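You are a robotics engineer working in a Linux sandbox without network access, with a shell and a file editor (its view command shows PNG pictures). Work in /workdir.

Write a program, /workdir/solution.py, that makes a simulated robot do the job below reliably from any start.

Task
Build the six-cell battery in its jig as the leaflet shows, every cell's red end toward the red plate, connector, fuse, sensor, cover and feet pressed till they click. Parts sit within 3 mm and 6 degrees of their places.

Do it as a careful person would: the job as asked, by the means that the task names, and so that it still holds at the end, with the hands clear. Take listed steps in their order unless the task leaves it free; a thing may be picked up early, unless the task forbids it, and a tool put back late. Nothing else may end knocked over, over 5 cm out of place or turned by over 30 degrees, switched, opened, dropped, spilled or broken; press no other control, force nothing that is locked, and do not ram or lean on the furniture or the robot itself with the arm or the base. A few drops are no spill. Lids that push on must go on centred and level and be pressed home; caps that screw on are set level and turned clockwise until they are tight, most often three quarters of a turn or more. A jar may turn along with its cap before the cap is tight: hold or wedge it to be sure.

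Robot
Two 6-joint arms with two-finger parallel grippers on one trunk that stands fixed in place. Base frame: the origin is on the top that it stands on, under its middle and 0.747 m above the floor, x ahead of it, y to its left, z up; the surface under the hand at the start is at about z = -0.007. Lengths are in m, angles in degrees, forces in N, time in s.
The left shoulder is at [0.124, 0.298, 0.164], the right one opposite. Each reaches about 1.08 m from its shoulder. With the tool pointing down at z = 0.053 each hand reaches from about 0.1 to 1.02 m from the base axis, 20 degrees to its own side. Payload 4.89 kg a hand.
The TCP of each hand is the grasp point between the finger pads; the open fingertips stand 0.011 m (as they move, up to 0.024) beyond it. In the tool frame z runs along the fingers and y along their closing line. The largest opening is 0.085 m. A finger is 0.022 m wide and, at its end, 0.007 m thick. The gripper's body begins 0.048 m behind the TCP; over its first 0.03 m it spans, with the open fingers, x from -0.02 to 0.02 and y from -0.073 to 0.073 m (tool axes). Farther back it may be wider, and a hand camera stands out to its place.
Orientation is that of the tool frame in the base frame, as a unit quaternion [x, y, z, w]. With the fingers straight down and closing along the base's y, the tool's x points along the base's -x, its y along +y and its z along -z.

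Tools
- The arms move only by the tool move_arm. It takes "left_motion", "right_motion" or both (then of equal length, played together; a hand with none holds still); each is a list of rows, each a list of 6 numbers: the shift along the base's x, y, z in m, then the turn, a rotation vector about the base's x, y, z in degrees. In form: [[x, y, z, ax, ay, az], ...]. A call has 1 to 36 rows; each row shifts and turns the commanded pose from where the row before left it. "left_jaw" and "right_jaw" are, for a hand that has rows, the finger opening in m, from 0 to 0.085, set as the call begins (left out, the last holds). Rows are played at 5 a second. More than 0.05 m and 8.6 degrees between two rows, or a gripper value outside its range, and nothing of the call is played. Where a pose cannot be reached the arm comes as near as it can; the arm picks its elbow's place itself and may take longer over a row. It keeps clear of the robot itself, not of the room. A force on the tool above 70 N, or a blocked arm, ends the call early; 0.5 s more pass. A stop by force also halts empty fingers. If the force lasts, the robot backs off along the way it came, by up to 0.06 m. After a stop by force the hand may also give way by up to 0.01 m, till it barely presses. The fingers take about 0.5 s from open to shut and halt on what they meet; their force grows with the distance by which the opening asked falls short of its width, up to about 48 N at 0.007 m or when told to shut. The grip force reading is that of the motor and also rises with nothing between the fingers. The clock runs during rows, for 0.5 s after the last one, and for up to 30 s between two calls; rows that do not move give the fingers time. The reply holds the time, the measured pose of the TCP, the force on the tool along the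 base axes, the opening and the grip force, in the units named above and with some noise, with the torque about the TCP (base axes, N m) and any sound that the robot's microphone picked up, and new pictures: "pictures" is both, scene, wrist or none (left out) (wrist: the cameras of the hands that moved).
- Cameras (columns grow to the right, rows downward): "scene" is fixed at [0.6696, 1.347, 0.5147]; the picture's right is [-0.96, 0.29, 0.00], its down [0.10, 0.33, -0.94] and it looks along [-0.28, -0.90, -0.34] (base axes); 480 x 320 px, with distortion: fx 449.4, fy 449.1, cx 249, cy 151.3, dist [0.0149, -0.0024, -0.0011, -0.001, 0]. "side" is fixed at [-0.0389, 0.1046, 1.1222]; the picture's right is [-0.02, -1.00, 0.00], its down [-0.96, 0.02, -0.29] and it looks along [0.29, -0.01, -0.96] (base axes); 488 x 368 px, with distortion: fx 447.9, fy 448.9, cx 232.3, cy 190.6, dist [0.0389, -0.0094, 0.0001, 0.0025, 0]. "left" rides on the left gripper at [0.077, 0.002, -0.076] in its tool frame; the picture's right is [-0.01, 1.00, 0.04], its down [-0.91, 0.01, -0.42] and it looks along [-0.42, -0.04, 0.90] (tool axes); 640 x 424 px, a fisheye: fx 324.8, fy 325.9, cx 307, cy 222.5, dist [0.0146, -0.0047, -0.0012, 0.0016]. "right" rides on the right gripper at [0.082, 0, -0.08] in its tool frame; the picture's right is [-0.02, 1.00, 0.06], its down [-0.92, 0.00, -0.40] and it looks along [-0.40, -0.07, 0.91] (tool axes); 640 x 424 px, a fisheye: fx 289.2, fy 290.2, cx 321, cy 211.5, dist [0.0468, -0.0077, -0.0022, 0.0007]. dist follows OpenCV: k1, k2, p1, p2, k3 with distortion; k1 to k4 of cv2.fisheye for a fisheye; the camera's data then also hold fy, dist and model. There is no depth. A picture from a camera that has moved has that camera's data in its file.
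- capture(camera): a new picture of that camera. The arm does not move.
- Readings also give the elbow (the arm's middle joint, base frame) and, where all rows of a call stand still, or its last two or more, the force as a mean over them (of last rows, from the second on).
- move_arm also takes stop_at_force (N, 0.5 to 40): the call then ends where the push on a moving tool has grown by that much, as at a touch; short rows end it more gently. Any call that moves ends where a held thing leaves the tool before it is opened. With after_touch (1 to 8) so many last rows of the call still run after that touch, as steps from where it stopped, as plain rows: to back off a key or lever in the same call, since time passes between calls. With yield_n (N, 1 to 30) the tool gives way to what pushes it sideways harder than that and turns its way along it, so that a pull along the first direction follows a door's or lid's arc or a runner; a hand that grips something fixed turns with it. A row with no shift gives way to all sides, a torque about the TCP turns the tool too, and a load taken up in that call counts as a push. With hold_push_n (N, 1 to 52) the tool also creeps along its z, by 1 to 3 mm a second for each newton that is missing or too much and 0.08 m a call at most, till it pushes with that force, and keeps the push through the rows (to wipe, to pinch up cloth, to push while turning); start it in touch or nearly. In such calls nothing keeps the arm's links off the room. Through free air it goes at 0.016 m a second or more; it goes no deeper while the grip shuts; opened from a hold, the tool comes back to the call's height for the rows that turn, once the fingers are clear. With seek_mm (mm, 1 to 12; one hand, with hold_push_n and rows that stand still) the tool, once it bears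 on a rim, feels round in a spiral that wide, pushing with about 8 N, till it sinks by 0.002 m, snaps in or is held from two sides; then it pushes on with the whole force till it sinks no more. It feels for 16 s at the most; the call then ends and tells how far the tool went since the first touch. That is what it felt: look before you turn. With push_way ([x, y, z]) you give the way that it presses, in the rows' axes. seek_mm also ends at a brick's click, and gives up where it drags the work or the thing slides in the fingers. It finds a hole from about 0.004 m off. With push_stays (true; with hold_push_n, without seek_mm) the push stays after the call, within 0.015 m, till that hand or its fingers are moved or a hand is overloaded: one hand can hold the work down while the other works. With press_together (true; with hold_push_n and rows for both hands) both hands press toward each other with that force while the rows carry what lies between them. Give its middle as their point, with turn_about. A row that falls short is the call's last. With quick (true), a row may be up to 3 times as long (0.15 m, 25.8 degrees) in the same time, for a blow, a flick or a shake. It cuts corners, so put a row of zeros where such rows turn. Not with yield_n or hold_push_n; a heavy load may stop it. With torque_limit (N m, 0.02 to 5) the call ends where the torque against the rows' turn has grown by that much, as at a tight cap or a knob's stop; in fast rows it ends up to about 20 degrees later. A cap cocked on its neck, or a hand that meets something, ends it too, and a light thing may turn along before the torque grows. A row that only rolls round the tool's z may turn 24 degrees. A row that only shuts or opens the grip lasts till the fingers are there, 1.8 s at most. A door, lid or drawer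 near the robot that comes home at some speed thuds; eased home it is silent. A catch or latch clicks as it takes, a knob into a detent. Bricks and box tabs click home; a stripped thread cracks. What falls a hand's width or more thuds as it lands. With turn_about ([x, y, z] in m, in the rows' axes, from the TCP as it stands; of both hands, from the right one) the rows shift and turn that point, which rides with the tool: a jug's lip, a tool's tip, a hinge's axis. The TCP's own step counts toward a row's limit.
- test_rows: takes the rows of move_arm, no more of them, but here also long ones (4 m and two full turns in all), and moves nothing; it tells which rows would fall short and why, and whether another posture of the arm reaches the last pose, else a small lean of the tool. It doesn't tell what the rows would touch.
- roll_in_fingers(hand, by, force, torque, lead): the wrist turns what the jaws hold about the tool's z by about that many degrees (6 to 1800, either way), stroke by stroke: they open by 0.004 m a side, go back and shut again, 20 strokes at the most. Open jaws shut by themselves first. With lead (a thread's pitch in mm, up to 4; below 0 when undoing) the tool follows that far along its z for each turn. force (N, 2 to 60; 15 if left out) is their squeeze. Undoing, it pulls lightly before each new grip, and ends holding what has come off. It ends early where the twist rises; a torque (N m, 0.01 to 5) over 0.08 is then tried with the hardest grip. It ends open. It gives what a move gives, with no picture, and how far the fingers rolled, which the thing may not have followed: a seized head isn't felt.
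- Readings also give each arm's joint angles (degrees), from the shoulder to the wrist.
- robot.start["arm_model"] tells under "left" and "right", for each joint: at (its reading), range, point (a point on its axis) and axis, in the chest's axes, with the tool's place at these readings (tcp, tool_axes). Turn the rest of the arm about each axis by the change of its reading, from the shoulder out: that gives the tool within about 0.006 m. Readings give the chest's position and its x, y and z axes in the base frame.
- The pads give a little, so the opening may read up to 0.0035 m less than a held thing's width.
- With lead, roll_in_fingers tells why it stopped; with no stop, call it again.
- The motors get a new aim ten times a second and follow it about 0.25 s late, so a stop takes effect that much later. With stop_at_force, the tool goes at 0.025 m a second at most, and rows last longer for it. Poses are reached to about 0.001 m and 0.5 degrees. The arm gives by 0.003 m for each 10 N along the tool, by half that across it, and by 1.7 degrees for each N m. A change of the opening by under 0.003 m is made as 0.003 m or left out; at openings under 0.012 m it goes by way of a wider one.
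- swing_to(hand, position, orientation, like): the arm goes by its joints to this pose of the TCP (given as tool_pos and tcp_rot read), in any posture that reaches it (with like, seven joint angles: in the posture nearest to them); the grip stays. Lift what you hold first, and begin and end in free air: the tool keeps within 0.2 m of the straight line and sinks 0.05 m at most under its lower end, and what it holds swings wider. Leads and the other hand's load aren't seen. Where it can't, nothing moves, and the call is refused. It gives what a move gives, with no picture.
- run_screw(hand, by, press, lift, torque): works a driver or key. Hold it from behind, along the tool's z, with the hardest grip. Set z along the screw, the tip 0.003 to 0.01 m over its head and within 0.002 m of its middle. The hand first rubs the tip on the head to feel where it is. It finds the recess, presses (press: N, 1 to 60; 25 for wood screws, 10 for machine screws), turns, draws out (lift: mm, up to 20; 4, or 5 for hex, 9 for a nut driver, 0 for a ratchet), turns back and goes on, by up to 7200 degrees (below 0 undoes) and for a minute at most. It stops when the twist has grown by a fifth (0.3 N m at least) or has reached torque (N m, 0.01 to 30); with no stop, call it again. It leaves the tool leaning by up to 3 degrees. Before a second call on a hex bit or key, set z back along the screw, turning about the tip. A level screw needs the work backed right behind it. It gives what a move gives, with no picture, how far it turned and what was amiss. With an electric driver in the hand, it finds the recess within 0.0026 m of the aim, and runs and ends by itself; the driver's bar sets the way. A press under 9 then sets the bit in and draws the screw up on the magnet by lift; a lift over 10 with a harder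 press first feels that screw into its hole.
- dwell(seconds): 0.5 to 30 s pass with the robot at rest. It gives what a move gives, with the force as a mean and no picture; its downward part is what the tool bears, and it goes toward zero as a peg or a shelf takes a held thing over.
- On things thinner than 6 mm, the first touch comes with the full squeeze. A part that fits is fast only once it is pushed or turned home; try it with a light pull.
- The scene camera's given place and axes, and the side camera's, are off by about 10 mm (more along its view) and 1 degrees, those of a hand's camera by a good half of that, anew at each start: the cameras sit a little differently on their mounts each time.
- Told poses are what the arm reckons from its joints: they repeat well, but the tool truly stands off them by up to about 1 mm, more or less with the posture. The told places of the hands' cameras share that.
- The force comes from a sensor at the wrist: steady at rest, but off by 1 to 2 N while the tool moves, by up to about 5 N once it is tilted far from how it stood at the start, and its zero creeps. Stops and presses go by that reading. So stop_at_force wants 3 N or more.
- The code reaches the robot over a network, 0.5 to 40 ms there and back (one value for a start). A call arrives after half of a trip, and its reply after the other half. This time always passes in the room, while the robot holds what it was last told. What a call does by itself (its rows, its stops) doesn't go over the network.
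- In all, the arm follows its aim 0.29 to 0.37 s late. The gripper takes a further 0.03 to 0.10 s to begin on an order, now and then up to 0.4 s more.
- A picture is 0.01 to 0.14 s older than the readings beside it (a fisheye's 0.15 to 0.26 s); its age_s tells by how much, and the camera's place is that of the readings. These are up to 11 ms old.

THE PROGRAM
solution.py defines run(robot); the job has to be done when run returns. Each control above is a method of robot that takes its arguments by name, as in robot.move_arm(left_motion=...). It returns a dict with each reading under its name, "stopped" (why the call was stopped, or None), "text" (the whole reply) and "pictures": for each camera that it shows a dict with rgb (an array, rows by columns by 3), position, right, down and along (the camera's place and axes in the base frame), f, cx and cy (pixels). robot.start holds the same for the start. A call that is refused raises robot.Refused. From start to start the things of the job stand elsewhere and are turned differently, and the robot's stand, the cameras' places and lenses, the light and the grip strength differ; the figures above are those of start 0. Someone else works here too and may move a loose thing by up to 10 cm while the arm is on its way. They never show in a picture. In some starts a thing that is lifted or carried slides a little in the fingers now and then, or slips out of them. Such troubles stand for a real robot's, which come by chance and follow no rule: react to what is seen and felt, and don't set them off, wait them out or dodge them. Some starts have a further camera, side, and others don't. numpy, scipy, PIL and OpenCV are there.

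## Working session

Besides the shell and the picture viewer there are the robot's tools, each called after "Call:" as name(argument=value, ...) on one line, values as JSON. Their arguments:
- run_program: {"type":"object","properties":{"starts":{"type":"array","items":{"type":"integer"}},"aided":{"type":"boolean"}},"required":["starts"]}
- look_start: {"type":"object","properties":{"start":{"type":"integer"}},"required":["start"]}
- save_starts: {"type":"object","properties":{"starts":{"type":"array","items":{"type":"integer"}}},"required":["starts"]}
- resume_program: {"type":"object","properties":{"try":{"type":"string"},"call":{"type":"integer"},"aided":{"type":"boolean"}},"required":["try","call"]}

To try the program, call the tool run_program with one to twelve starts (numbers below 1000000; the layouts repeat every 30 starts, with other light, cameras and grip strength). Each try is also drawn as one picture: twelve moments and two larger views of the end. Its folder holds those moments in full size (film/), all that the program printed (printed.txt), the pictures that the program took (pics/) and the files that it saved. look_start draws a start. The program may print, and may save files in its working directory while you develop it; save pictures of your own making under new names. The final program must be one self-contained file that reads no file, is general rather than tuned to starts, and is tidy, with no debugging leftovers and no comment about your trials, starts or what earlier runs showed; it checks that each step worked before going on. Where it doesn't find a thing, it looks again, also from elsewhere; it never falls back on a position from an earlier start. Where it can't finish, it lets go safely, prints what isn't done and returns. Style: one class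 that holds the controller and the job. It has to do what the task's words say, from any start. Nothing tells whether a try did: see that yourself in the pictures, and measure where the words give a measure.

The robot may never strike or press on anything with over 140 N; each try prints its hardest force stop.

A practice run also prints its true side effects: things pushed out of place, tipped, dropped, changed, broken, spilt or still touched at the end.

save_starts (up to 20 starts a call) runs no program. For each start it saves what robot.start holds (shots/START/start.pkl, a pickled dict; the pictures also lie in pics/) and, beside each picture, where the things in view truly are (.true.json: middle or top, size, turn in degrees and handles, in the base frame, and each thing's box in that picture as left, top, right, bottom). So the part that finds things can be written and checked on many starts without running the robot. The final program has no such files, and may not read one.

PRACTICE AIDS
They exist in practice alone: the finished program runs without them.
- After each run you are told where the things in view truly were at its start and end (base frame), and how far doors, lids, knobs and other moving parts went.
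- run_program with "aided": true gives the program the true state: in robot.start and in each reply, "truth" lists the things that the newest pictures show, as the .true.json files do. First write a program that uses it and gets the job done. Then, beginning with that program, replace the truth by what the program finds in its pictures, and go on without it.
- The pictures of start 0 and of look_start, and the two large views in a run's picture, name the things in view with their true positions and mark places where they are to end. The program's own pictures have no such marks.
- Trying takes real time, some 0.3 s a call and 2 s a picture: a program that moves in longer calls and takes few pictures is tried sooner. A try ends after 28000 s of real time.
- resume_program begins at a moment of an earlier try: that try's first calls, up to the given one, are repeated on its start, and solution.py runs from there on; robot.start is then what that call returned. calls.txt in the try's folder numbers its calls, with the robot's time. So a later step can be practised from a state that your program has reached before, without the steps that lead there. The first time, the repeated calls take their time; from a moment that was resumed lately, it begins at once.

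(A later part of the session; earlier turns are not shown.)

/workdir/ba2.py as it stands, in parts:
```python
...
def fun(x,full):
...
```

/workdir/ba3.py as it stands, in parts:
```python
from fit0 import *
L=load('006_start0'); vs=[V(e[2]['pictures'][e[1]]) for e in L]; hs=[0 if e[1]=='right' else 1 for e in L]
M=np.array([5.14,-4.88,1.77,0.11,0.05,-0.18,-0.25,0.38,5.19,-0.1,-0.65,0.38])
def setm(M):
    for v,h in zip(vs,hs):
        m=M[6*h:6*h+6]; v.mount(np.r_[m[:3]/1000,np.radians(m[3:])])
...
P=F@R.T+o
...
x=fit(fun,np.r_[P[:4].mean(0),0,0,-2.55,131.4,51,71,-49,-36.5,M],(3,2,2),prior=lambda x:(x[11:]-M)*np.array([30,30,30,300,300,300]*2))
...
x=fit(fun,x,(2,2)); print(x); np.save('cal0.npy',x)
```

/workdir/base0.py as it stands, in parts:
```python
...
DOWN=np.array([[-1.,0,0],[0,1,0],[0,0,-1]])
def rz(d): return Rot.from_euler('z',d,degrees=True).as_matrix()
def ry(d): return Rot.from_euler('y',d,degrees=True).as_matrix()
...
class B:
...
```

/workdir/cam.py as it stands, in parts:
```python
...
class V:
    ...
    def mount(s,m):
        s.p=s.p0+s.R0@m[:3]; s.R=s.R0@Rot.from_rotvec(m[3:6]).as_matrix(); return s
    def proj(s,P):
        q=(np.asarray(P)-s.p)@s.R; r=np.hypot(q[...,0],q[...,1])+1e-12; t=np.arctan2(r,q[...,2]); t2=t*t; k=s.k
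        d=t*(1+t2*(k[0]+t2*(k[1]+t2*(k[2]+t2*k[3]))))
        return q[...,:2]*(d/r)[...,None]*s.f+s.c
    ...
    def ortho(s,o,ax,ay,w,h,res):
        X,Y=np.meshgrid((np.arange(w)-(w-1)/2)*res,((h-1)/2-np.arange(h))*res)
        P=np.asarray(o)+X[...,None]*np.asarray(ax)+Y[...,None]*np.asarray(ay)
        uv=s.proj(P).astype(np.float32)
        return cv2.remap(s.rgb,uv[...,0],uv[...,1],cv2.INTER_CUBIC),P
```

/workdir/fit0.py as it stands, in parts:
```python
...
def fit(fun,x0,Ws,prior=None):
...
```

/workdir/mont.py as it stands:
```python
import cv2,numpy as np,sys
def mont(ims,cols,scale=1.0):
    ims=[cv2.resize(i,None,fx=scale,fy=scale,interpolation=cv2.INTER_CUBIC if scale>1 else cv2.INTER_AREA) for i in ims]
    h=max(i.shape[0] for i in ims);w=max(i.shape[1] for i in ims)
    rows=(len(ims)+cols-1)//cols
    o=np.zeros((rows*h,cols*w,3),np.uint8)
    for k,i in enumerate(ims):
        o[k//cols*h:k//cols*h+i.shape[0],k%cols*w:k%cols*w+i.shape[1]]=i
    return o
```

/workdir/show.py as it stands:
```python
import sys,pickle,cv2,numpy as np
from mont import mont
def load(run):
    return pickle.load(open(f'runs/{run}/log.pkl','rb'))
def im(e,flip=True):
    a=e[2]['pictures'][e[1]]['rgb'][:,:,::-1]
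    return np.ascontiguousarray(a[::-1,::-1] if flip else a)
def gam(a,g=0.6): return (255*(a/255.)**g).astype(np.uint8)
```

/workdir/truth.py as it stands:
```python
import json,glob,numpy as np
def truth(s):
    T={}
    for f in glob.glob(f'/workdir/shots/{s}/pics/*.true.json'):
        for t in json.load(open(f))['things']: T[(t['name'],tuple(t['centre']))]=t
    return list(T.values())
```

```bash
cd /workdir; cat > ba4.py <<'E'
import io,contextlib
with contextlib.redirect_stdout(io.StringIO()): exec(open('ba3.py').read())
x[11:]=M; x[:3]=P[:4].mean(0); x[3:5]=0
V1=vs;H1=hs
for i in range(24):
    vs=[V1[i]]; hs=[H1[i]]
    with contextlib.redirect_stdout(io.StringIO()):
        setm(M)
        def pr(y):
            X=(P-x[:3])@Rot.from_rotvec(np.radians(y[3:])).as_matrix().T+x[:3]+y[:3]
            return ((vs[0].proj(X/1000)-U[i])*(Q[i]>.7)[:,None]).ravel()
        y=least_squares(pr,np.zeros(6)).x
        y4=least_squares(lambda y:pr(np.r_[y[:3],0,0,y[3]]),np.zeros(4))
    print(i,y,'%.2f'%pr(y).std(),y4.x,'%.2f'%y4.fun.std(),L[i][2][L[i][1]+'_joint angles'])
E
python3 ba4.py
```

```text
0 [ 0.23  0.06  0.34 -0.02 -0.12  0.02] 0.10 [0.23 0.06 0.32 0.02] 0.10 [48.4, 23.1, 0.0, 96.4, 119.6, 90.0, 48.4]
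1 [ 0.42  0.2  -0.04 -0.07 -0.13  0.01] 0.17 [ 0.41  0.21 -0.03  0.01] 0.18 [52.4, 30.7, 0.0, 84.8, 115.5, 90.0, 52.4]
2 [ 0.02  0.03  0.42 -0.03 -0.32 -0.  ] 0.13 [0.03 0.   0.36 0.01] 0.16 [43.6, 15.9, 0.0, 106.8, 122.8, 90.0, 43.6]
3 [-0.12  0.1   0.16 -0.01 -0.23 -0.02] 0.13 [-0.11  0.11  0.09 -0.02] 0.17 [47.0, 28.9, 0.0, 99.8, 128.7, 90.0, 47.0]
4 [ 0.16  0.2   0.17 -0.02 -0.13 -0.01] 0.10 [ 0.18  0.19  0.14 -0.01] 0.11 [39.5, 36.3, 0.0, 82.8, 99.4, 74.3, 36.7]
5 [ 0.32 -0.09 -0.04  0.04 -0.3   0.07] 0.09 [ 0.29 -0.07 -0.14  0.06] 0.17 [59.3, 22.2, 0.0, 109.4, 144.9, 111.3, 56.7]
6 [ 0.38 -0.39 -0.11  0.05 -0.14 -0.01] 0.05 [ 0.38 -0.4  -0.08 -0.01] 0.07 [52.1, 24.3, 0.0, 94.7, 119.0, 89.8, -7.9]
7 [ 0.97 -0.38  0.43 -0.2   0.09 -0.06] 0.10 [ 0.91 -0.46  0.3  -0.1 ] 0.15 [54.3, 20.9, 0.0, 99.8, 120.7, 89.8, -65.7]
8 [ 1.23 -0.17  0.19 -0.33  0.08  0.06] 0.11 [ 1.2  -0.39  0.17 -0.02] 0.26 [53.8, 19.2, 0.0, 107.6, 126.9, 89.9, -116.3]
9 [ 0.54 -0.63 -0.17 -0.   -0.12 -0.03] 0.28 [ 0.54 -0.63 -0.18 -0.03] 0.28 [58.5, 31.6, 0.0, 75.2, 93.9, 97.7, -30.7]
10 [ 0.58  0.43  0.12 -0.17  0.1  -0.03] 0.09 [ 0.57  0.37  0.21 -0.02] 0.13 [46.3, 19.1, 0.0, 102.2, 121.7, 90.1, 96.3]
11 [-0.01 -0.08  0.6   0.09 -0.34  0.03] 0.10 [-0.05 -0.05  0.51 -0.01] 0.18 [53.5, 22.1, 0.0, 104.8, 126.8, 89.9, 53.5]
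12 [-0.18  0.01 -0.26  0.03  0.24  0.03] 0.08 [-0.19  0.01 -0.22  0.02] 0.11 [27.6, -2.7, 0.0, 127.9, 125.1, 89.9, 27.5]
13 [-0.27  0.05 -0.46 -0.15  0.34 -0.02] 0.11 [-0.29 -0.02 -0.33  0.01] 0.19 [17.7, -10.1, 0.0, 134.3, 124.0, 89.9, 17.6]
14 [-0.14  0.27 -0.17  0.01  0.06 -0.01] 0.15 [-0.14  0.27 -0.15 -0.01] 0.15 [35.5, 4.7, 0.0, 120.3, 124.9, 89.9, 35.5]
15 [ 0.03 -0.07 -0.01  0.05  0.15  0.  ] 0.13 [ 0.03 -0.05  0.03 -0.  ] 0.16 [26.7, 7.2, 0.0, 131.0, 138.1, 89.9, 26.7]
16 [ 0.11 -0.02 -0.04 -0.01  0.19  0.  ] 0.12 [ 0.07 -0.03  0.    0.  ] 0.14 [20.4, 16.2, 0.0, 112.5, 105.2, 81.8, 18.6]
17 [-0.    0.26 -0.09  0.05 -0.02  0.05] 0.09 [-0.    0.28 -0.1   0.03] 0.11 [39.7, -3.4, 0.0, 144.7, 161.1, 105.5, 37.1]
18 [-0.41 -0.45 -0.15 -0.    0.24 -0.04] 0.06 [-0.44 -0.48 -0.15 -0.03] 0.08 [31.3, -0.6, 0.0, 126.0, 125.3, 89.8, -28.7]
19 [-0.91  0.08 -0.48 -0.34  0.17  0.11] 0.16 [-0.83 -0.08 -0.18  0.02] 0.23 [34.3, -2.4, 0.0, 127.6, 125.1, 89.8, -85.6]
20 [-0.83 -0.09 -0.27 -0.26  0.24  0.08] 0.13 [-0.88 -0.27 -0.22  0.01] 0.26 [34.4, -3.4, 0.0, 134.0, 130.6, 89.8, -135.5]
21 [-0.69  0.   -0.81 -0.23 -0.02  0.02] 0.16 [-0.69 -0.11 -0.84 -0.01] 0.19 [42.5, 5.8, 0.0, 110.6, 106.3, 100.9, -46.7]
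22 [-0.15  0.22 -0.32 -0.03  0.25  0.03] 0.12 [-0.16  0.24 -0.34  0.03] 0.14 [26.1, -6.3, 0.0, 131.1, 124.9, 90.1, 76.3]
23 [-0.25  0.08 -0.14  0.14  0.06  0.02] 0.12 [-0.24  0.11 -0.12 -0.03] 0.17 [33.1, -4.9, 0.0, 137.4, 132.7, 89.8, 33.2]
```

```bash
cd /workdir; cat > ba5.py <<'E'
import io,contextlib
with contextlib.redirect_stdout(io.StringIO()): exec(open('ba3.py').read())
V1=vs;H1=hs; OUT=[]
for h in (0,1):
    sl=slice(12*h,12*h+12); vs=V1[sl]; hs=[0]*12
    def res(x,sub=range(12)):
        setm(x[:6]); X=x[6:].reshape(-1,3)/1000
        return np.array([(v.proj(X)-u)*(q>.7)[:,None] for v,u,q in zip(vs,U[sl],Q[sl])])[list(sub)]
    y=least_squares(lambda x:res(x).ravel(),np.r_[M[6*h:6*h+6],P.ravel()],loss='soft_l1',f_scale=.5).x
    print(y[:6],res(y).reshape(12,-1).std(1)); X=y[6:].reshape(-1,3); print(((X-o)@R)[:4].ravel())
    for sub in ((0,4,5,6,8),(1,2,5,7),(4,5,7,10)):
        print('  sub',least_squares(lambda x:res(x,sub).ravel(),y).x[:6])
    z=fit(fun,np.r_[X[:4].mean(0),0,0,-2.55,131.4,51,71,-49,-36.5,y[:6]],(3,2,2)); print(z); OUT.append(z)
np.save('cal0.npy',OUT)
E
python3 ba5.py
```

```text
[ 4.27 -4.02  1.34  0.16  0.2  -0.12] [0.13 0.18 0.13 0.28 0.15 0.19 0.12 0.22 0.12 0.32 0.1  0.19]
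[-124.98  -43.67    0.49  125.2   -43.2     0.52  124.94   44.27    0.8  -124.75   44.76    0.59]
  sub [ 4.58 -4.41  1.12  0.05  0.1  -0.07]
  sub [ 4.81 -3.95  1.1   0.16  0.08 -0.09]
  sub [ 4.92 -3.94  0.74  0.17  0.03 -0.07]
mad px [0.18 0.09 0.2  0.3  0.35 0.12 0.09 0.16 0.21 0.25 0.11 0.17]
[329.52 109.65   1.97   0.01   0.1   -2.64 131.47  51.39  70.88 -48.59 -36.06   4.33  -3.89   1.29   0.2    0.17  -0.06]
[-1.14 -0.58  5.24 -0.27 -0.46  0.35] [0.1  0.16 0.22 0.18 0.26 0.28 0.26 0.27 0.32 0.26 0.22 0.3 ]
[-124.83  -45.2     0.14  125.17  -44.11   -0.2   124.51   43.13    0.28 -124.68   43.18    0.15]
  sub [-1.58 -0.06  4.63 -0.14 -0.29  0.06]
  sub [-1.33  0.76  5.04  0.05 -0.39  0.33]
  sub [-1.6  -0.27  5.31 -0.18 -0.23  0.07]
mad px [0.16 0.15 0.19 0.18 0.26 0.24 0.28 0.22 0.35 0.13 0.17 0.14]
[328.2  109.91   1.4    0.03   0.01  -2.43 131.41  51.36  70.88 -48.53 -35.97  -0.8   -0.54   5.17  -0.26  -0.52   0.33]
```

```bash
cd /workdir
cat > geo1.py <<'E'
from fit0 import *
CAL=np.load('cal0.npy'); S=0.9411
def views(run):
    out=[]
    for e in load(run):
        v=V(e[2]['pictures'][e[1]]); m=CAL[0 if e[1]=='right' else 1][11:]; v.mount(np.r_[m[:3]/1000,np.radians(m[3:])]); v.tag=e[0]; v.r=e[2]; v.hand=e[1]; out.append(v)
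    return out
def pose(x): return x[:3]/1000,Rot.from_euler('ZYX',x[3:6],degrees=True).as_matrix()
def grid(v,x,z,cx,cy,w,h,res,g=.6,plane='xy'):
    p,R=pose(x); ax,ay={'xy':(0,1),'xz':(0,2),'yz':(1,2)}[plane]; az=3-ax-ay
    o=p+(R[:,ax]*cx+R[:,ay]*cy+R[:,az]*z)*S/1000
    a=gam(v.ortho(o,R[:,ax],R[:,ay],int(w/res),int(h/res),res*S/1000)[0][:,:,::-1],g).copy()
    for t in range(int(np.ceil((cx-w/2)/5))*5,int(cx+w/2),5):
        u=int(round((t-cx)/res+(a.shape[1]-1)/2)); cv2.line(a,(u,0),(u,8),(0,255,255))
        if t%10==0: cv2.putText(a,str(t),(u-10,20),0,.35,(0,255,255))
    for t in range(int(np.ceil((cy-h/2)/5))*5,int(cy+h/2),5):
        u=int(round(-(t-cy)/res+(a.shape[0]-1)/2)); cv2.line(a,(0,u),(8,u),(0,255,255)); cv2.putText(a,str(t),(10,u+4),0,.35,(0,255,255))
    return a
E
cat > geo2.py <<'E'
from geo1 import *
vs=views('003_start0')[14:20]
x=np.array([549,390,6-9.0,153,2,0.])
PL=np.array([[a,b,2.] for a in (-49,22,93) for b in (-16,4.5)])
for it in range(3):
    p,R=pose(x); U=[]
    for v in vs:
        u=[]
        for q in PL:
            o,P=v.ortho(p+R@q*S/1000,R[:,0],R[:,1],70,60,.00025); o=o.astype(float); w=np.clip(o[...,0]-o[...,1]-10,0,None)
            u.append(v.proj((P*w[...,None]).sum((0,1))/w.sum()))
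        U.append(u)
    U=np.array(U)
    X=least_squares(lambda X:np.array([v.proj(X.reshape(-1,3)/1000) for v in vs]).ravel()-U.ravel(),((PL*S)@R.T+p*1000).ravel()); print(X.fun.std()); X=X.x.reshape(-1,3)
    def r(y):
        p,R=pose(y); return (np.array([[22+a*y[6],-5.75+b*y[7],2.] for a in (-1,0,1) for b in (-.5,.5)])*S@R.T+p*1000-X).ravel()
    y=least_squares(r,np.r_[x,71,20.5]); print(y.x,y.fun.std()); x=y.x[:6]
np.save('shell0.npy',x)
cv2.imwrite('v/a.png',np.vstack([grid(vs[i],x,z,0,0,240,70,.125) for i,z in ((1,11),(4,11))]))
E
python3 geo2.py
```

```text
1.128001414104214
[549.62 387.95  -3.36 153.12  -2.51   1.05  71.29  22.06] 0.06343037411426106
1.1202035945971824
[549.63 387.94  -3.34 153.12  -2.55   1.12  71.28  22.06] 0.060889011328155294
1.1202191934777856
[549.63 387.94  -3.34 153.12  -2.55   1.12  71.28  22.06] 0.06092226107991506
```

View /workdir/v/a.png

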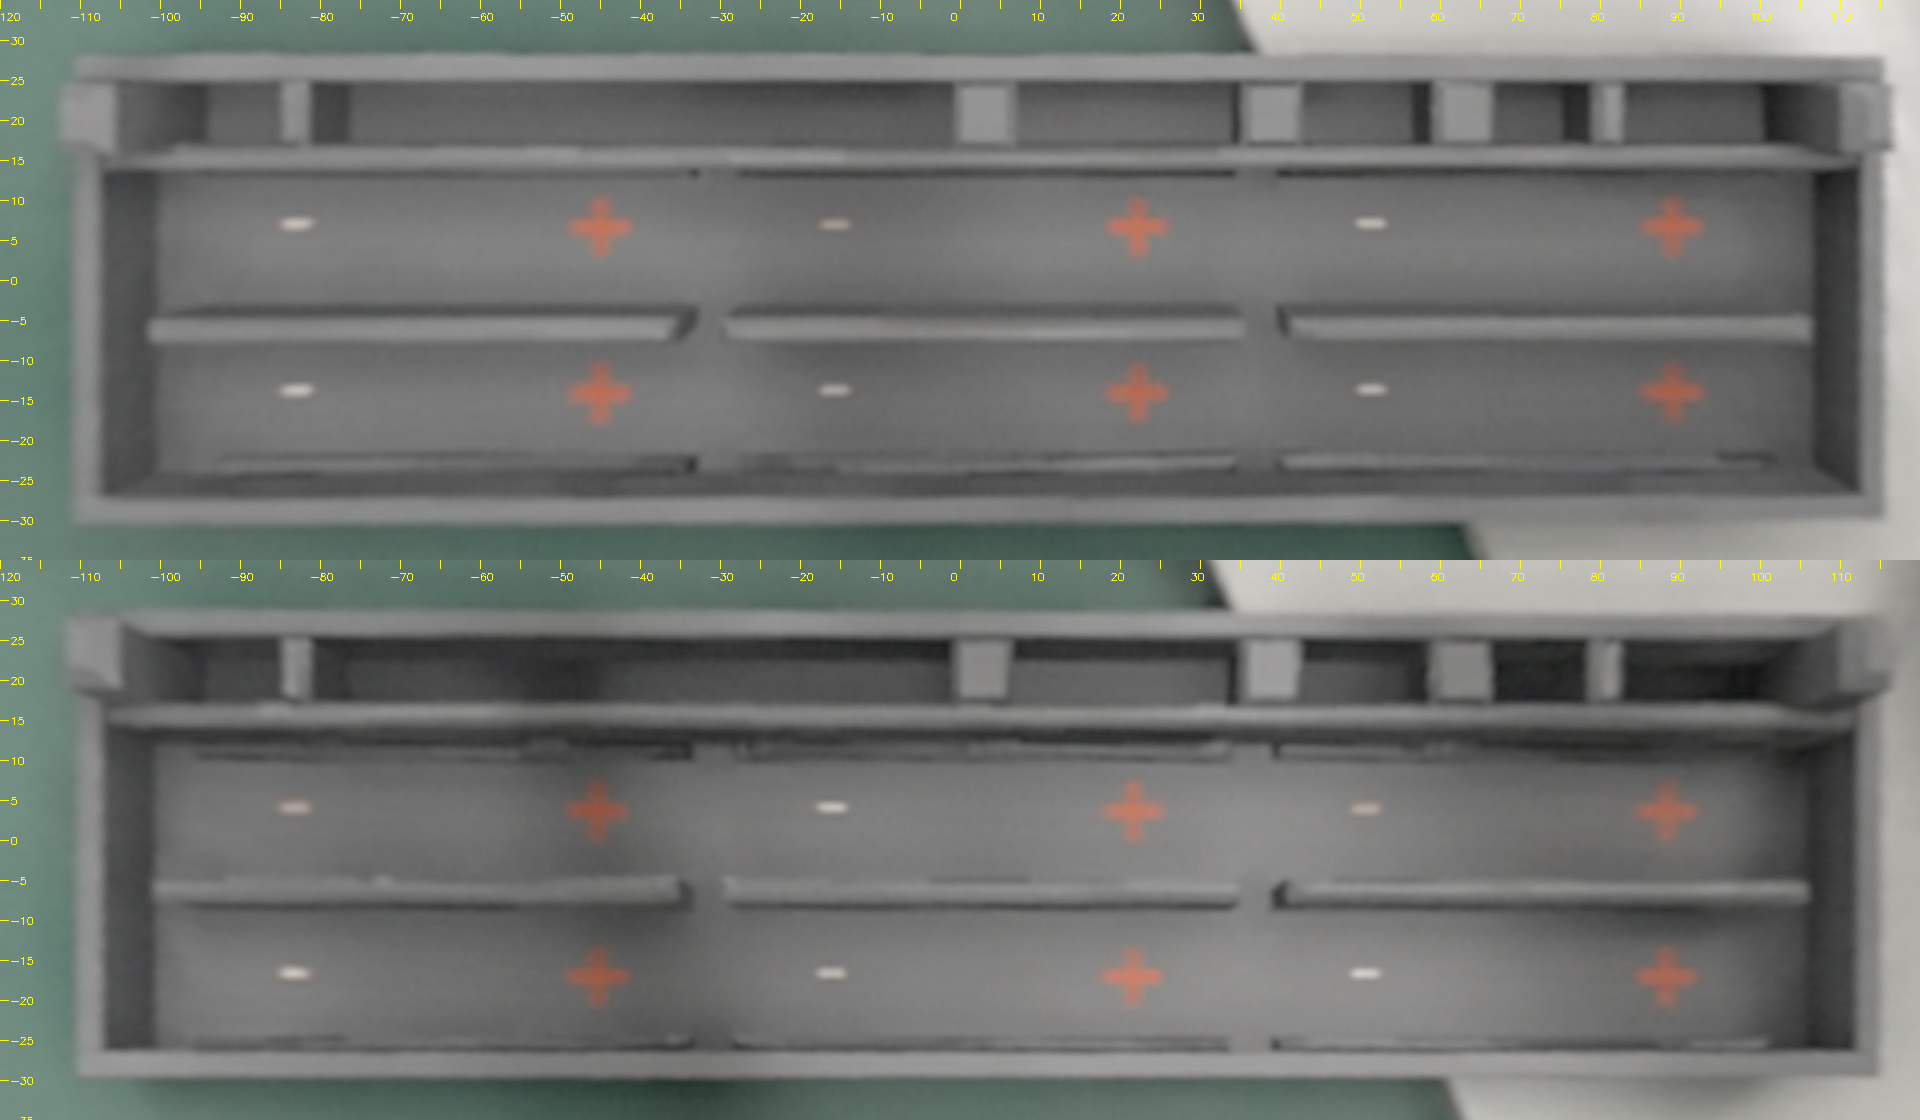

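```bash
cd /workdir
python3 - <<'E'
from truth import *
for s in range(30):
    o=[]
    for t in truth(s):
        x,y,z=t['centre']; dl=np.hypot(x-.06,y-.42); dr=np.hypot(x-.06,y+.42); dp=np.hypot(x,y)
        n=t['name'].replace('battery ','')[:5]
        if min(dl,dr)<.235 or dp<.15: o.append('%s(%.2f,%.2f|%.2f %.2f p%.2f)'%(n,x,y,min(dl,dr),max(dl,dr),dp))
    print(s,' '.join(o))
E
cat base0.py > solution.py; cat >> solution.py <<'E'
def run(robot):
    b=B(robot); log=[]
    for pan in (-88,-62,-36,-10,16,42,68):
        a={}
        tg={}
        for h,sg in (('left',1),('right',-1)):
            p=np.array([0.06,sg*.42,0.26])+rz(sg*pan)@[0.29 if pan<-80 else 0.36,0,0]
            R=rz(sg*(pan+90))@ry(15)@DOWN
            tg[h]=(p,R)
        n=int(max(max(np.linalg.norm(p-b.p[h])/.045,Rot.from_matrix(R@b.R[h].T).magnitude()/.14) for h,(p,R) in tg.items()))+1
        for h,(p,R) in tg.items():
            a[h+'_motion']=[list(map(float,np.r_[p-b.p[h],Rot.from_matrix(R@b.R[h].T).as_rotvec(degrees=True)]/n))]*n+[[0]*6]*2
        r=robot.move_arm(**a,pictures='wrist')
        for h in tg:
            b.p[h]=np.array(r[h+'_tool_pos']); b.R[h]=Rot.from_quat(r[h+'_tcp_rot']).as_matrix()
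        log.append(r)
        for l in r['text'].split('\n'):
            if 'reach' in l or 'stop' in l: print(pan,l[-110:])
    pickle.dump(log,open('log.pkl','wb'))
E
```

```text
0 link (0.22,0.35|0.17 0.79 p0.41) cell(0.11,-0.26|0.17 0.68 p0.28) cell(0.26,-0.33|0.22 0.77 p0.42)
1 link (0.23,-0.41|0.17 0.85 p0.47) link (0.03,0.14|0.28 0.56 p0.14) plus (0.14,0.30|0.14 0.73 p0.33) cell(0.24,-0.35|0.19 0.79 p0.42) cell(0.22,-0.48|0.17 0.91 p0.53) conne(0.13,0.03|0.40 0.46 p0.13)
2 minus(0.18,0.23|0.22 0.67 p0.30) plus (0.25,0.42|0.19 0.86 p0.49) cell(0.26,-0.37|0.20 0.81 p0.45) heat (0.21,-0.46|0.15 0.89 p0.50)
3 plus (0.22,0.37|0.17 0.81 p0.43) therm(0.08,-0.01|0.41 0.43 p0.08)
4 cell(0.14,-0.37|0.10 0.80 p0.40) cell(0.27,-0.43|0.21 0.87 p0.50)
5 link (0.22,0.34|0.18 0.77 p0.40) cell(0.11,-0.10|0.32 0.52 p0.15) cell(0.21,-0.28|0.21 0.72 p0.36)
6 link (0.27,0.43|0.21 0.87 p0.50) therm(0.26,-0.29|0.23 0.74 p0.39)
7 cell(0.21,-0.42|0.15 0.85 p0.47) cover(0.27,0.33|0.23 0.77 p0.42)
8 link (0.26,0.36|0.21 0.81 p0.44) plus (0.21,0.47|0.16 0.90 p0.51) cell(0.21,-0.32|0.18 0.75 p0.38)
9 link (0.19,0.48|0.14 0.91 p0.51) plus (0.26,0.54|0.23 0.98 p0.60) cell(0.03,-0.11|0.31 0.53 p0.11) cell(0.06,-0.21|0.21 0.64 p0.22) conne(0.10,0.10|0.32 0.52 p0.15)
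10 plus (0.05,0.26|0.16 0.68 p0.26) cell(0.18,-0.42|0.12 0.85 p0.46) prote(0.21,-0.31|0.19 0.74 p0.37) therm(0.15,-0.24|0.20 0.67 p0.29) rubbe(0.28,-0.45|0.22 0.89 p0.52)
11 shell(0.24,0.33|0.20 0.77 p0.41) link (0.17,0.29|0.17 0.72 p0.34) plus (0.14,0.24|0.20 0.66 p0.27) prote(0.28,-0.42|0.22 0.87 p0.51) heat (0.13,-0.06|0.36 0.49 p0.15)
12 cell(0.18,-0.22|0.23 0.65 p0.29) therm(0.17,-0.48|0.12 0.91 p0.51) heat (0.21,-0.47|0.16 0.90 p0.51) cover(0.10,0.30|0.13 0.72 p0.32)
13 link (0.12,0.21|0.22 0.63 p0.24) plus (0.15,0.27|0.18 0.69 p0.31) cell(0.14,-0.28|0.16 0.70 p0.31) therm(0.23,-0.44|0.17 0.88 p0.50)
14 shell(0.25,0.49|0.21 0.93 p0.55) minus(0.10,0.60|0.18 1.02 p0.61) link (0.17,0.27|0.18 0.70 p0.32) cell(0.14,-0.01|0.42 0.44 p0.14)
15 plus (0.10,0.24|0.18 0.67 p0.27) therm(0.13,-0.24|0.19 0.66 p0.27) heat (0.29,-0.39|0.23 0.84 p0.48)
16 link (0.22,0.33|0.18 0.76 p0.39) plus (0.16,0.28|0.17 0.70 p0.32) cell(0.26,-0.31|0.22 0.76 p0.40) prote(0.21,-0.26|0.22 0.69 p0.33)
17 plus (0.02,0.21|0.21 0.63 p0.21) cell(0.12,-0.27|0.17 0.69 p0.29) heat (0.29,-0.40|0.23 0.85 p0.49)
18 minus(0.09,0.04|0.38 0.46 p0.09) plus (0.19,0.31|0.17 0.74 p0.37) cell(0.23,-0.49|0.19 0.93 p0.55) cell(0.17,-0.37|0.12 0.80 p0.41) therm(0.16,-0.49|0.12 0.92 p0.52)
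19 link (0.24,0.54|0.21 0.97 p0.58) link (0.25,0.39|0.20 0.83 p0.46) plus (0.28,0.45|0.22 0.90 p0.53) cell(0.25,-0.31|0.22 0.75 p0.40) conne(0.19,-0.30|0.18 0.73 p0.35) heat (0.04,-0.20|0.22 0.62 p0.21)
20 link (0.20,0.37|0.15 0.80 p0.42) cell(0.08,-0.10|0.32 0.52 p0.13) cell(0.13,-0.22|0.21 0.65 p0.26) cover(0.27,0.40|0.21 0.85 p0.48)
21 link (0.17,0.34|0.14 0.77 p0.38) plus (0.20,0.38|0.15 0.81 p0.43) cell(0.18,-0.47|0.13 0.90 p0.51) cell(0.28,-0.36|0.23 0.81 p0.46) heat (0.25,-0.38|0.19 0.82 p0.45)
22 plus (0.17,0.30|0.17 0.73 p0.34) cell(0.28,-0.45|0.23 0.90 p0.53) cell(0.23,-0.34|0.19 0.78 p0.41)
23 link (0.17,0.36|0.12 0.79 p0.40) therm(0.24,-0.42|0.18 0.86 p0.48)
24 link (0.10,0.28|0.14 0.71 p0.30) plus (-0.00,0.14|0.29 0.57 p0.14) cell(0.24,-0.37|0.18 0.81 p0.44) heat (0.21,-0.46|0.16 0.89 p0.50)
25 link (0.24,0.41|0.18 0.85 p0.48) plus (0.13,0.25|0.19 0.67 p0.28) cell(0.26,-0.40|0.20 0.85 p0.48) heat (0.23,-0.31|0.20 0.75 p0.38)
26 cell(0.08,-0.19|0.23 0.61 p0.21) cell(0.22,-0.44|0.16 0.88 p0.50) prote(0.19,-0.33|0.16 0.76 p0.38)
27 minus(0.22,0.28|0.21 0.72 p0.36) link (0.23,0.45|0.18 0.89 p0.51) cell(0.11,-0.02|0.41 0.44 p0.11) cell(0.28,-0.41|0.23 0.86 p0.50) cell(0.15,-0.28|0.16 0.71 p0.32) therm(0.19,-0.38|0.14 0.81 p0.42)
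28 shell(0.27,0.37|0.21 0.82 p0.46) link (0.21,0.33|0.18 0.77 p0.39) plus (0.21,0.27|0.21 0.71 p0.35) cell(0.21,-0.34|0.17 0.77 p0.40) cell(0.13,-0.05|0.38 0.47 p0.14)
29 cell(0.18,-0.29|0.18 0.72 p0.34) cell(0.07,-0.09|0.33 0.51 p0.11) prote(0.04,-0.27|0.15 0.69 p0.28) conne(0.12,-0.06|0.37 0.48 p0.13)
```

Call:
run_program(starts=[1,7,14])

```text
start 1: the program ran to its end; ended at 15 s after 7 calls; force stops 0; side effects: none; picture: runs/007_start1/film.png
truly, at the start (base frame, m): battery shell middle [0.267, 0.282, 0.015], turned -92.0 degrees; minus plate middle [0.389, 0.116, 0.008], turned 2.0 degrees; link plate middle [0.231, -0.414, 0.015], turned 163.0 degrees; link plate middle [0.033, 0.139, 0.008], turned 33.0 degrees; plus plate middle [0.14, 0.304, 0.014], turned -126.0 degrees; battery cell middle [0.491, -0.314, 0.009], turned -140.0 degrees; battery cell middle [0.238, -0.347, 0.015], turned 5.0 degrees; battery cell middle [0.514, -0.41, 0.009], turned -76.0 degrees; battery cell middle [0.179, -0.214, 0.015], turned -111.0 degrees; battery cell middle [0.224, -0.478, 0.015], turned 136.0 degrees; battery cell middle [0.369, 0.008, 0.009], turned -95.0 degrees; protection board middle [0.426, -0.538, 0.009], turned 102.0 degrees; battery connector middle [0.129, 0.031, 0.004], turned 150.0 degrees; thermal fuse middle [0.276, -0.201, 0.01], turned 159.0 degrees; heat sensor middle [0.282, -0.246, 0.01], turned 37.0 degrees; battery cover middle [0.38, 0.331, 0.012], turned -69.0 degrees
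truly, at the end (base frame, m): battery shell middle [0.267, 0.282, 0.015], turned -92.0 degrees; minus plate middle [0.389, 0.116, 0.008], turned 2.0 degrees; link plate middle [0.231, -0.414, 0.015], turned 163.0 degrees; link plate middle [0.033, 0.139, 0.008], turned 33.0 degrees; plus plate middle [0.14, 0.304, 0.014], turned -126.0 degrees; battery cell middle [0.491, -0.314, 0.009], turned -140.0 degrees; battery cell middle [0.238, -0.347, 0.015], turned 5.0 degrees; battery cell middle [0.514, -0.41, 0.009], turned -76.0 degrees; battery cell middle [0.179, -0.214, 0.015], turned -111.0 degrees; battery cell middle [0.224, -0.478, 0.015], turned 136.0 degrees; battery cell middle [0.369, 0.008, 0.009], turned -95.0 degrees; protection board middle [0.426, -0.538, 0.009], turned 102.0 degrees; battery connector middle [0.129, 0.031, 0.004], turned 150.0 degrees; thermal fuse middle [0.276, -0.201, 0.01], turned 159.0 degrees; heat sensor middle [0.282, -0.246, 0.01], turned 37.0 degrees; battery cover middle [0.38, 0.331, 0.012], turned -69.0 degrees

start 7: the program ran to its end; ended at 16 s after 7 calls; force stops 0; side effects: none; picture: runs/007_start7/film.png
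truly, at the start (base frame, m): battery shell middle [0.526, 0.196, 0.007], turned 39.0 degrees; minus plate middle [0.383, 0.164, 0.006], turned -26.0 degrees; link plate middle [0.115, 0.116, 0.0], turned 75.0 degrees; link plate middle [0.438, -0.072, 0.0], turned 140.0 degrees; plus plate middle [0.455, 0.318, 0.003], turned -170.0 degrees; battery cell middle [0.197, -0.112, 0.0], turned -72.0 degrees; battery cell middle [0.407, -0.216, 0.0], turned 25.0 degrees; battery cell middle [0.159, -0.194, 0.0], turned -123.0 degrees; battery cell middle [0.458, -0.328, 0.007], turned -98.0 degrees; battery cell middle [0.281, -0.641, 0.0], turned -166.0 degrees; battery cell middle [0.206, -0.422, 0.007], turned 111.0 degrees; protection board middle [0.257, -0.55, 0.007], turned 62.0 degrees; battery connector middle [0.4, -0.32, 0.001], turned -146.0 degrees; thermal fuse middle [0.399, -0.459, 0.001], turned -112.0 degrees; heat sensor middle [0.4, -0.531, 0.001], turned -179.0 degrees; battery cover middle [0.266, 0.325, 0.001], turned -4.0 degrees
truly, at the end (base frame, m): battery shell middle [0.526, 0.196, 0.007], turned 39.0 degrees; minus plate middle [0.383, 0.164, 0.006], turned -26.0 degrees; link plate middle [0.115, 0.116, 0.0], turned 75.0 degrees; link plate middle [0.438, -0.072, 0.0], turned 140.0 degrees; plus plate middle [0.455, 0.318, 0.003], turned -170.0 degrees; battery cell middle [0.197, -0.112, 0.0], turned -72.0 degrees; battery cell middle [0.407, -0.216, 0.0], turned 25.0 degrees; battery cell middle [0.159, -0.194, 0.0], turned -123.0 degrees; battery cell middle [0.458, -0.328, 0.007], turned -98.0 degrees; battery cell middle [0.281, -0.641, 0.0], turned -166.0 degrees; battery cell middle [0.206, -0.422, 0.007], turned 111.0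 degrees; protection board middle [0.257, -0.55, 0.007], turned 62.0 degrees; battery connector middle [0.4, -0.32, 0.001], turned -146.0 degrees; thermal fuse middle [0.399, -0.459, 0.001], turned -112.0 degrees; heat sensor middle [0.4, -0.531, 0.001], turned -179.0 degrees; battery cover middle [0.266, 0.325, 0.001], turned -4.0 degrees

start 14: the program ran to its end; ended at 14 s after 7 calls; force stops 0; side effects: none; picture: runs/007_start14/film.png
truly, at the start (base frame, m): battery shell middle [0.253, 0.491, 0.015], turned -73.0 degrees; minus plate middle [0.098, 0.6, 0.014], turned -139.0 degrees; link plate middle [0.469, 0.55, 0.008], turned -136.0 degrees; link plate middle [0.165, 0.274, 0.008], turned 28.0 degrees; plus plate middle [0.218, 0.657, 0.004], turned 60.0 degrees; battery cell middle [0.434, -0.315, 0.008], turned -177.0 degrees; battery cell middle [0.26, -0.016, 0.017], turned 96.0 degrees; battery cell middle [0.14, -0.012, 0.008], turned 64.0 degrees; battery cell middle [0.393, 0.142, 0.008], turned 84.0 degrees; battery cell middle [0.154, -0.127, 0.008], turned 69.0 degrees; battery cell middle [0.499, -0.24, 0.015], turned -168.0 degrees; protection board middle [0.136, 0.074, 0.008], turned -156.0 degrees; battery connector middle [0.377, 0.069, 0.003], turned 106.0 degrees; thermal fuse middle [0.528, -0.163, 0.009], turned -105.0 degrees; heat sensor middle [0.371, -0.036, 0.009], turned -132.0 degrees; battery cover middle [0.316, 0.628, 0.011], turned -81.0 degrees
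truly, at the end (base frame, m): battery shell middle [0.253, 0.491, 0.015], turned -73.0 degrees; minus plate middle [0.098, 0.6, 0.014], turned -139.0 degrees; link plate middle [0.469, 0.55, 0.008], turned -136.0 degrees; link plate middle [0.165, 0.274, 0.008], turned 28.0 degrees; plus plate middle [0.218, 0.657, 0.004], turned 60.0 degrees; battery cell middle [0.434, -0.315, 0.008], turned -177.0 degrees; battery cell middle [0.26, -0.016, 0.017], turned 96.0 degrees; battery cell middle [0.14, -0.012, 0.008], turned 64.0 degrees; battery cell middle [0.393, 0.142, 0.008], turned 84.0 degrees; battery cell middle [0.154, -0.127, 0.008], turned 69.0 degrees; battery cell middle [0.499, -0.24, 0.015], turned -168.0 degrees; protection board middle [0.136, 0.074, 0.008], turned -156.0 degrees; battery connector middle [0.377, 0.069, 0.003], turned 106.0 degrees; thermal fuse middle [0.528, -0.163, 0.009], turned -105.0 degrees; heat sensor middle [0.371, -0.036, 0.009], turned -132.0 degrees; battery cover middle [0.316, 0.628, 0.011], turned -81.0 degrees
-88 ed as far as the arm can: row 7 (row 7: the arm would meet the robot's body; short by 0.004 m and 0.0 degrees)
-62 ed as far as the arm can: row 1 (row 1: the arm would meet the robot's body; short by 0.044 m and 3.0 degrees)
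```

```bash
cd /workdir; ls -l --time-style=full-iso runs/*/log.pkl | cut -c24-
```

```text
t 17155586 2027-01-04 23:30:08.384311535 +0000 runs/003_start0/log.pkl
t 10619987 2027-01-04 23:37:37.356327944 +0000 runs/004_start0/log.pkl
t 19598034 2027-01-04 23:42:42.796339108 +0000 runs/006_start0/log.pkl
t 11418997 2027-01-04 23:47:09.644348861 +0000 runs/007_start1/log.pkl
t 11419723 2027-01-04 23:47:08.652348825 +0000 runs/007_start14/log.pkl
t 11419003 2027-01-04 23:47:10.780348902 +0000 runs/007_start7/log.pkl
```

```bash
cd /workdir
cat > s1.py <<'E'
from show import *; from cam import *
out=[]
for run in ('007_start1','007_start7'):
    L=load(run); acc=0; W=0
    for r in L:
        for h,p in r['pictures'].items():
            v=V(p); o,P=v.ortho([.35,0,0],[0,-1,0],[1,0,0],1700,850,.001)
            uv=v.proj(P); d=P-v.p; c=-d[...,2]/np.linalg.norm(d,axis=2)
            w=c**60*((uv[...,1]>2)&(uv[...,1]<285)&(np.hypot(*(uv-v.c).transpose(2,0,1))<300))+1e-30
            acc=acc+o*w[...,None]; W=W+w
    out.append((acc/W[...,None]).astype(np.uint8)[:,:,::-1])
cv2.imwrite('v/a.png',np.vstack(out))
E
python3 s1.py
```

```text
(no output)
```

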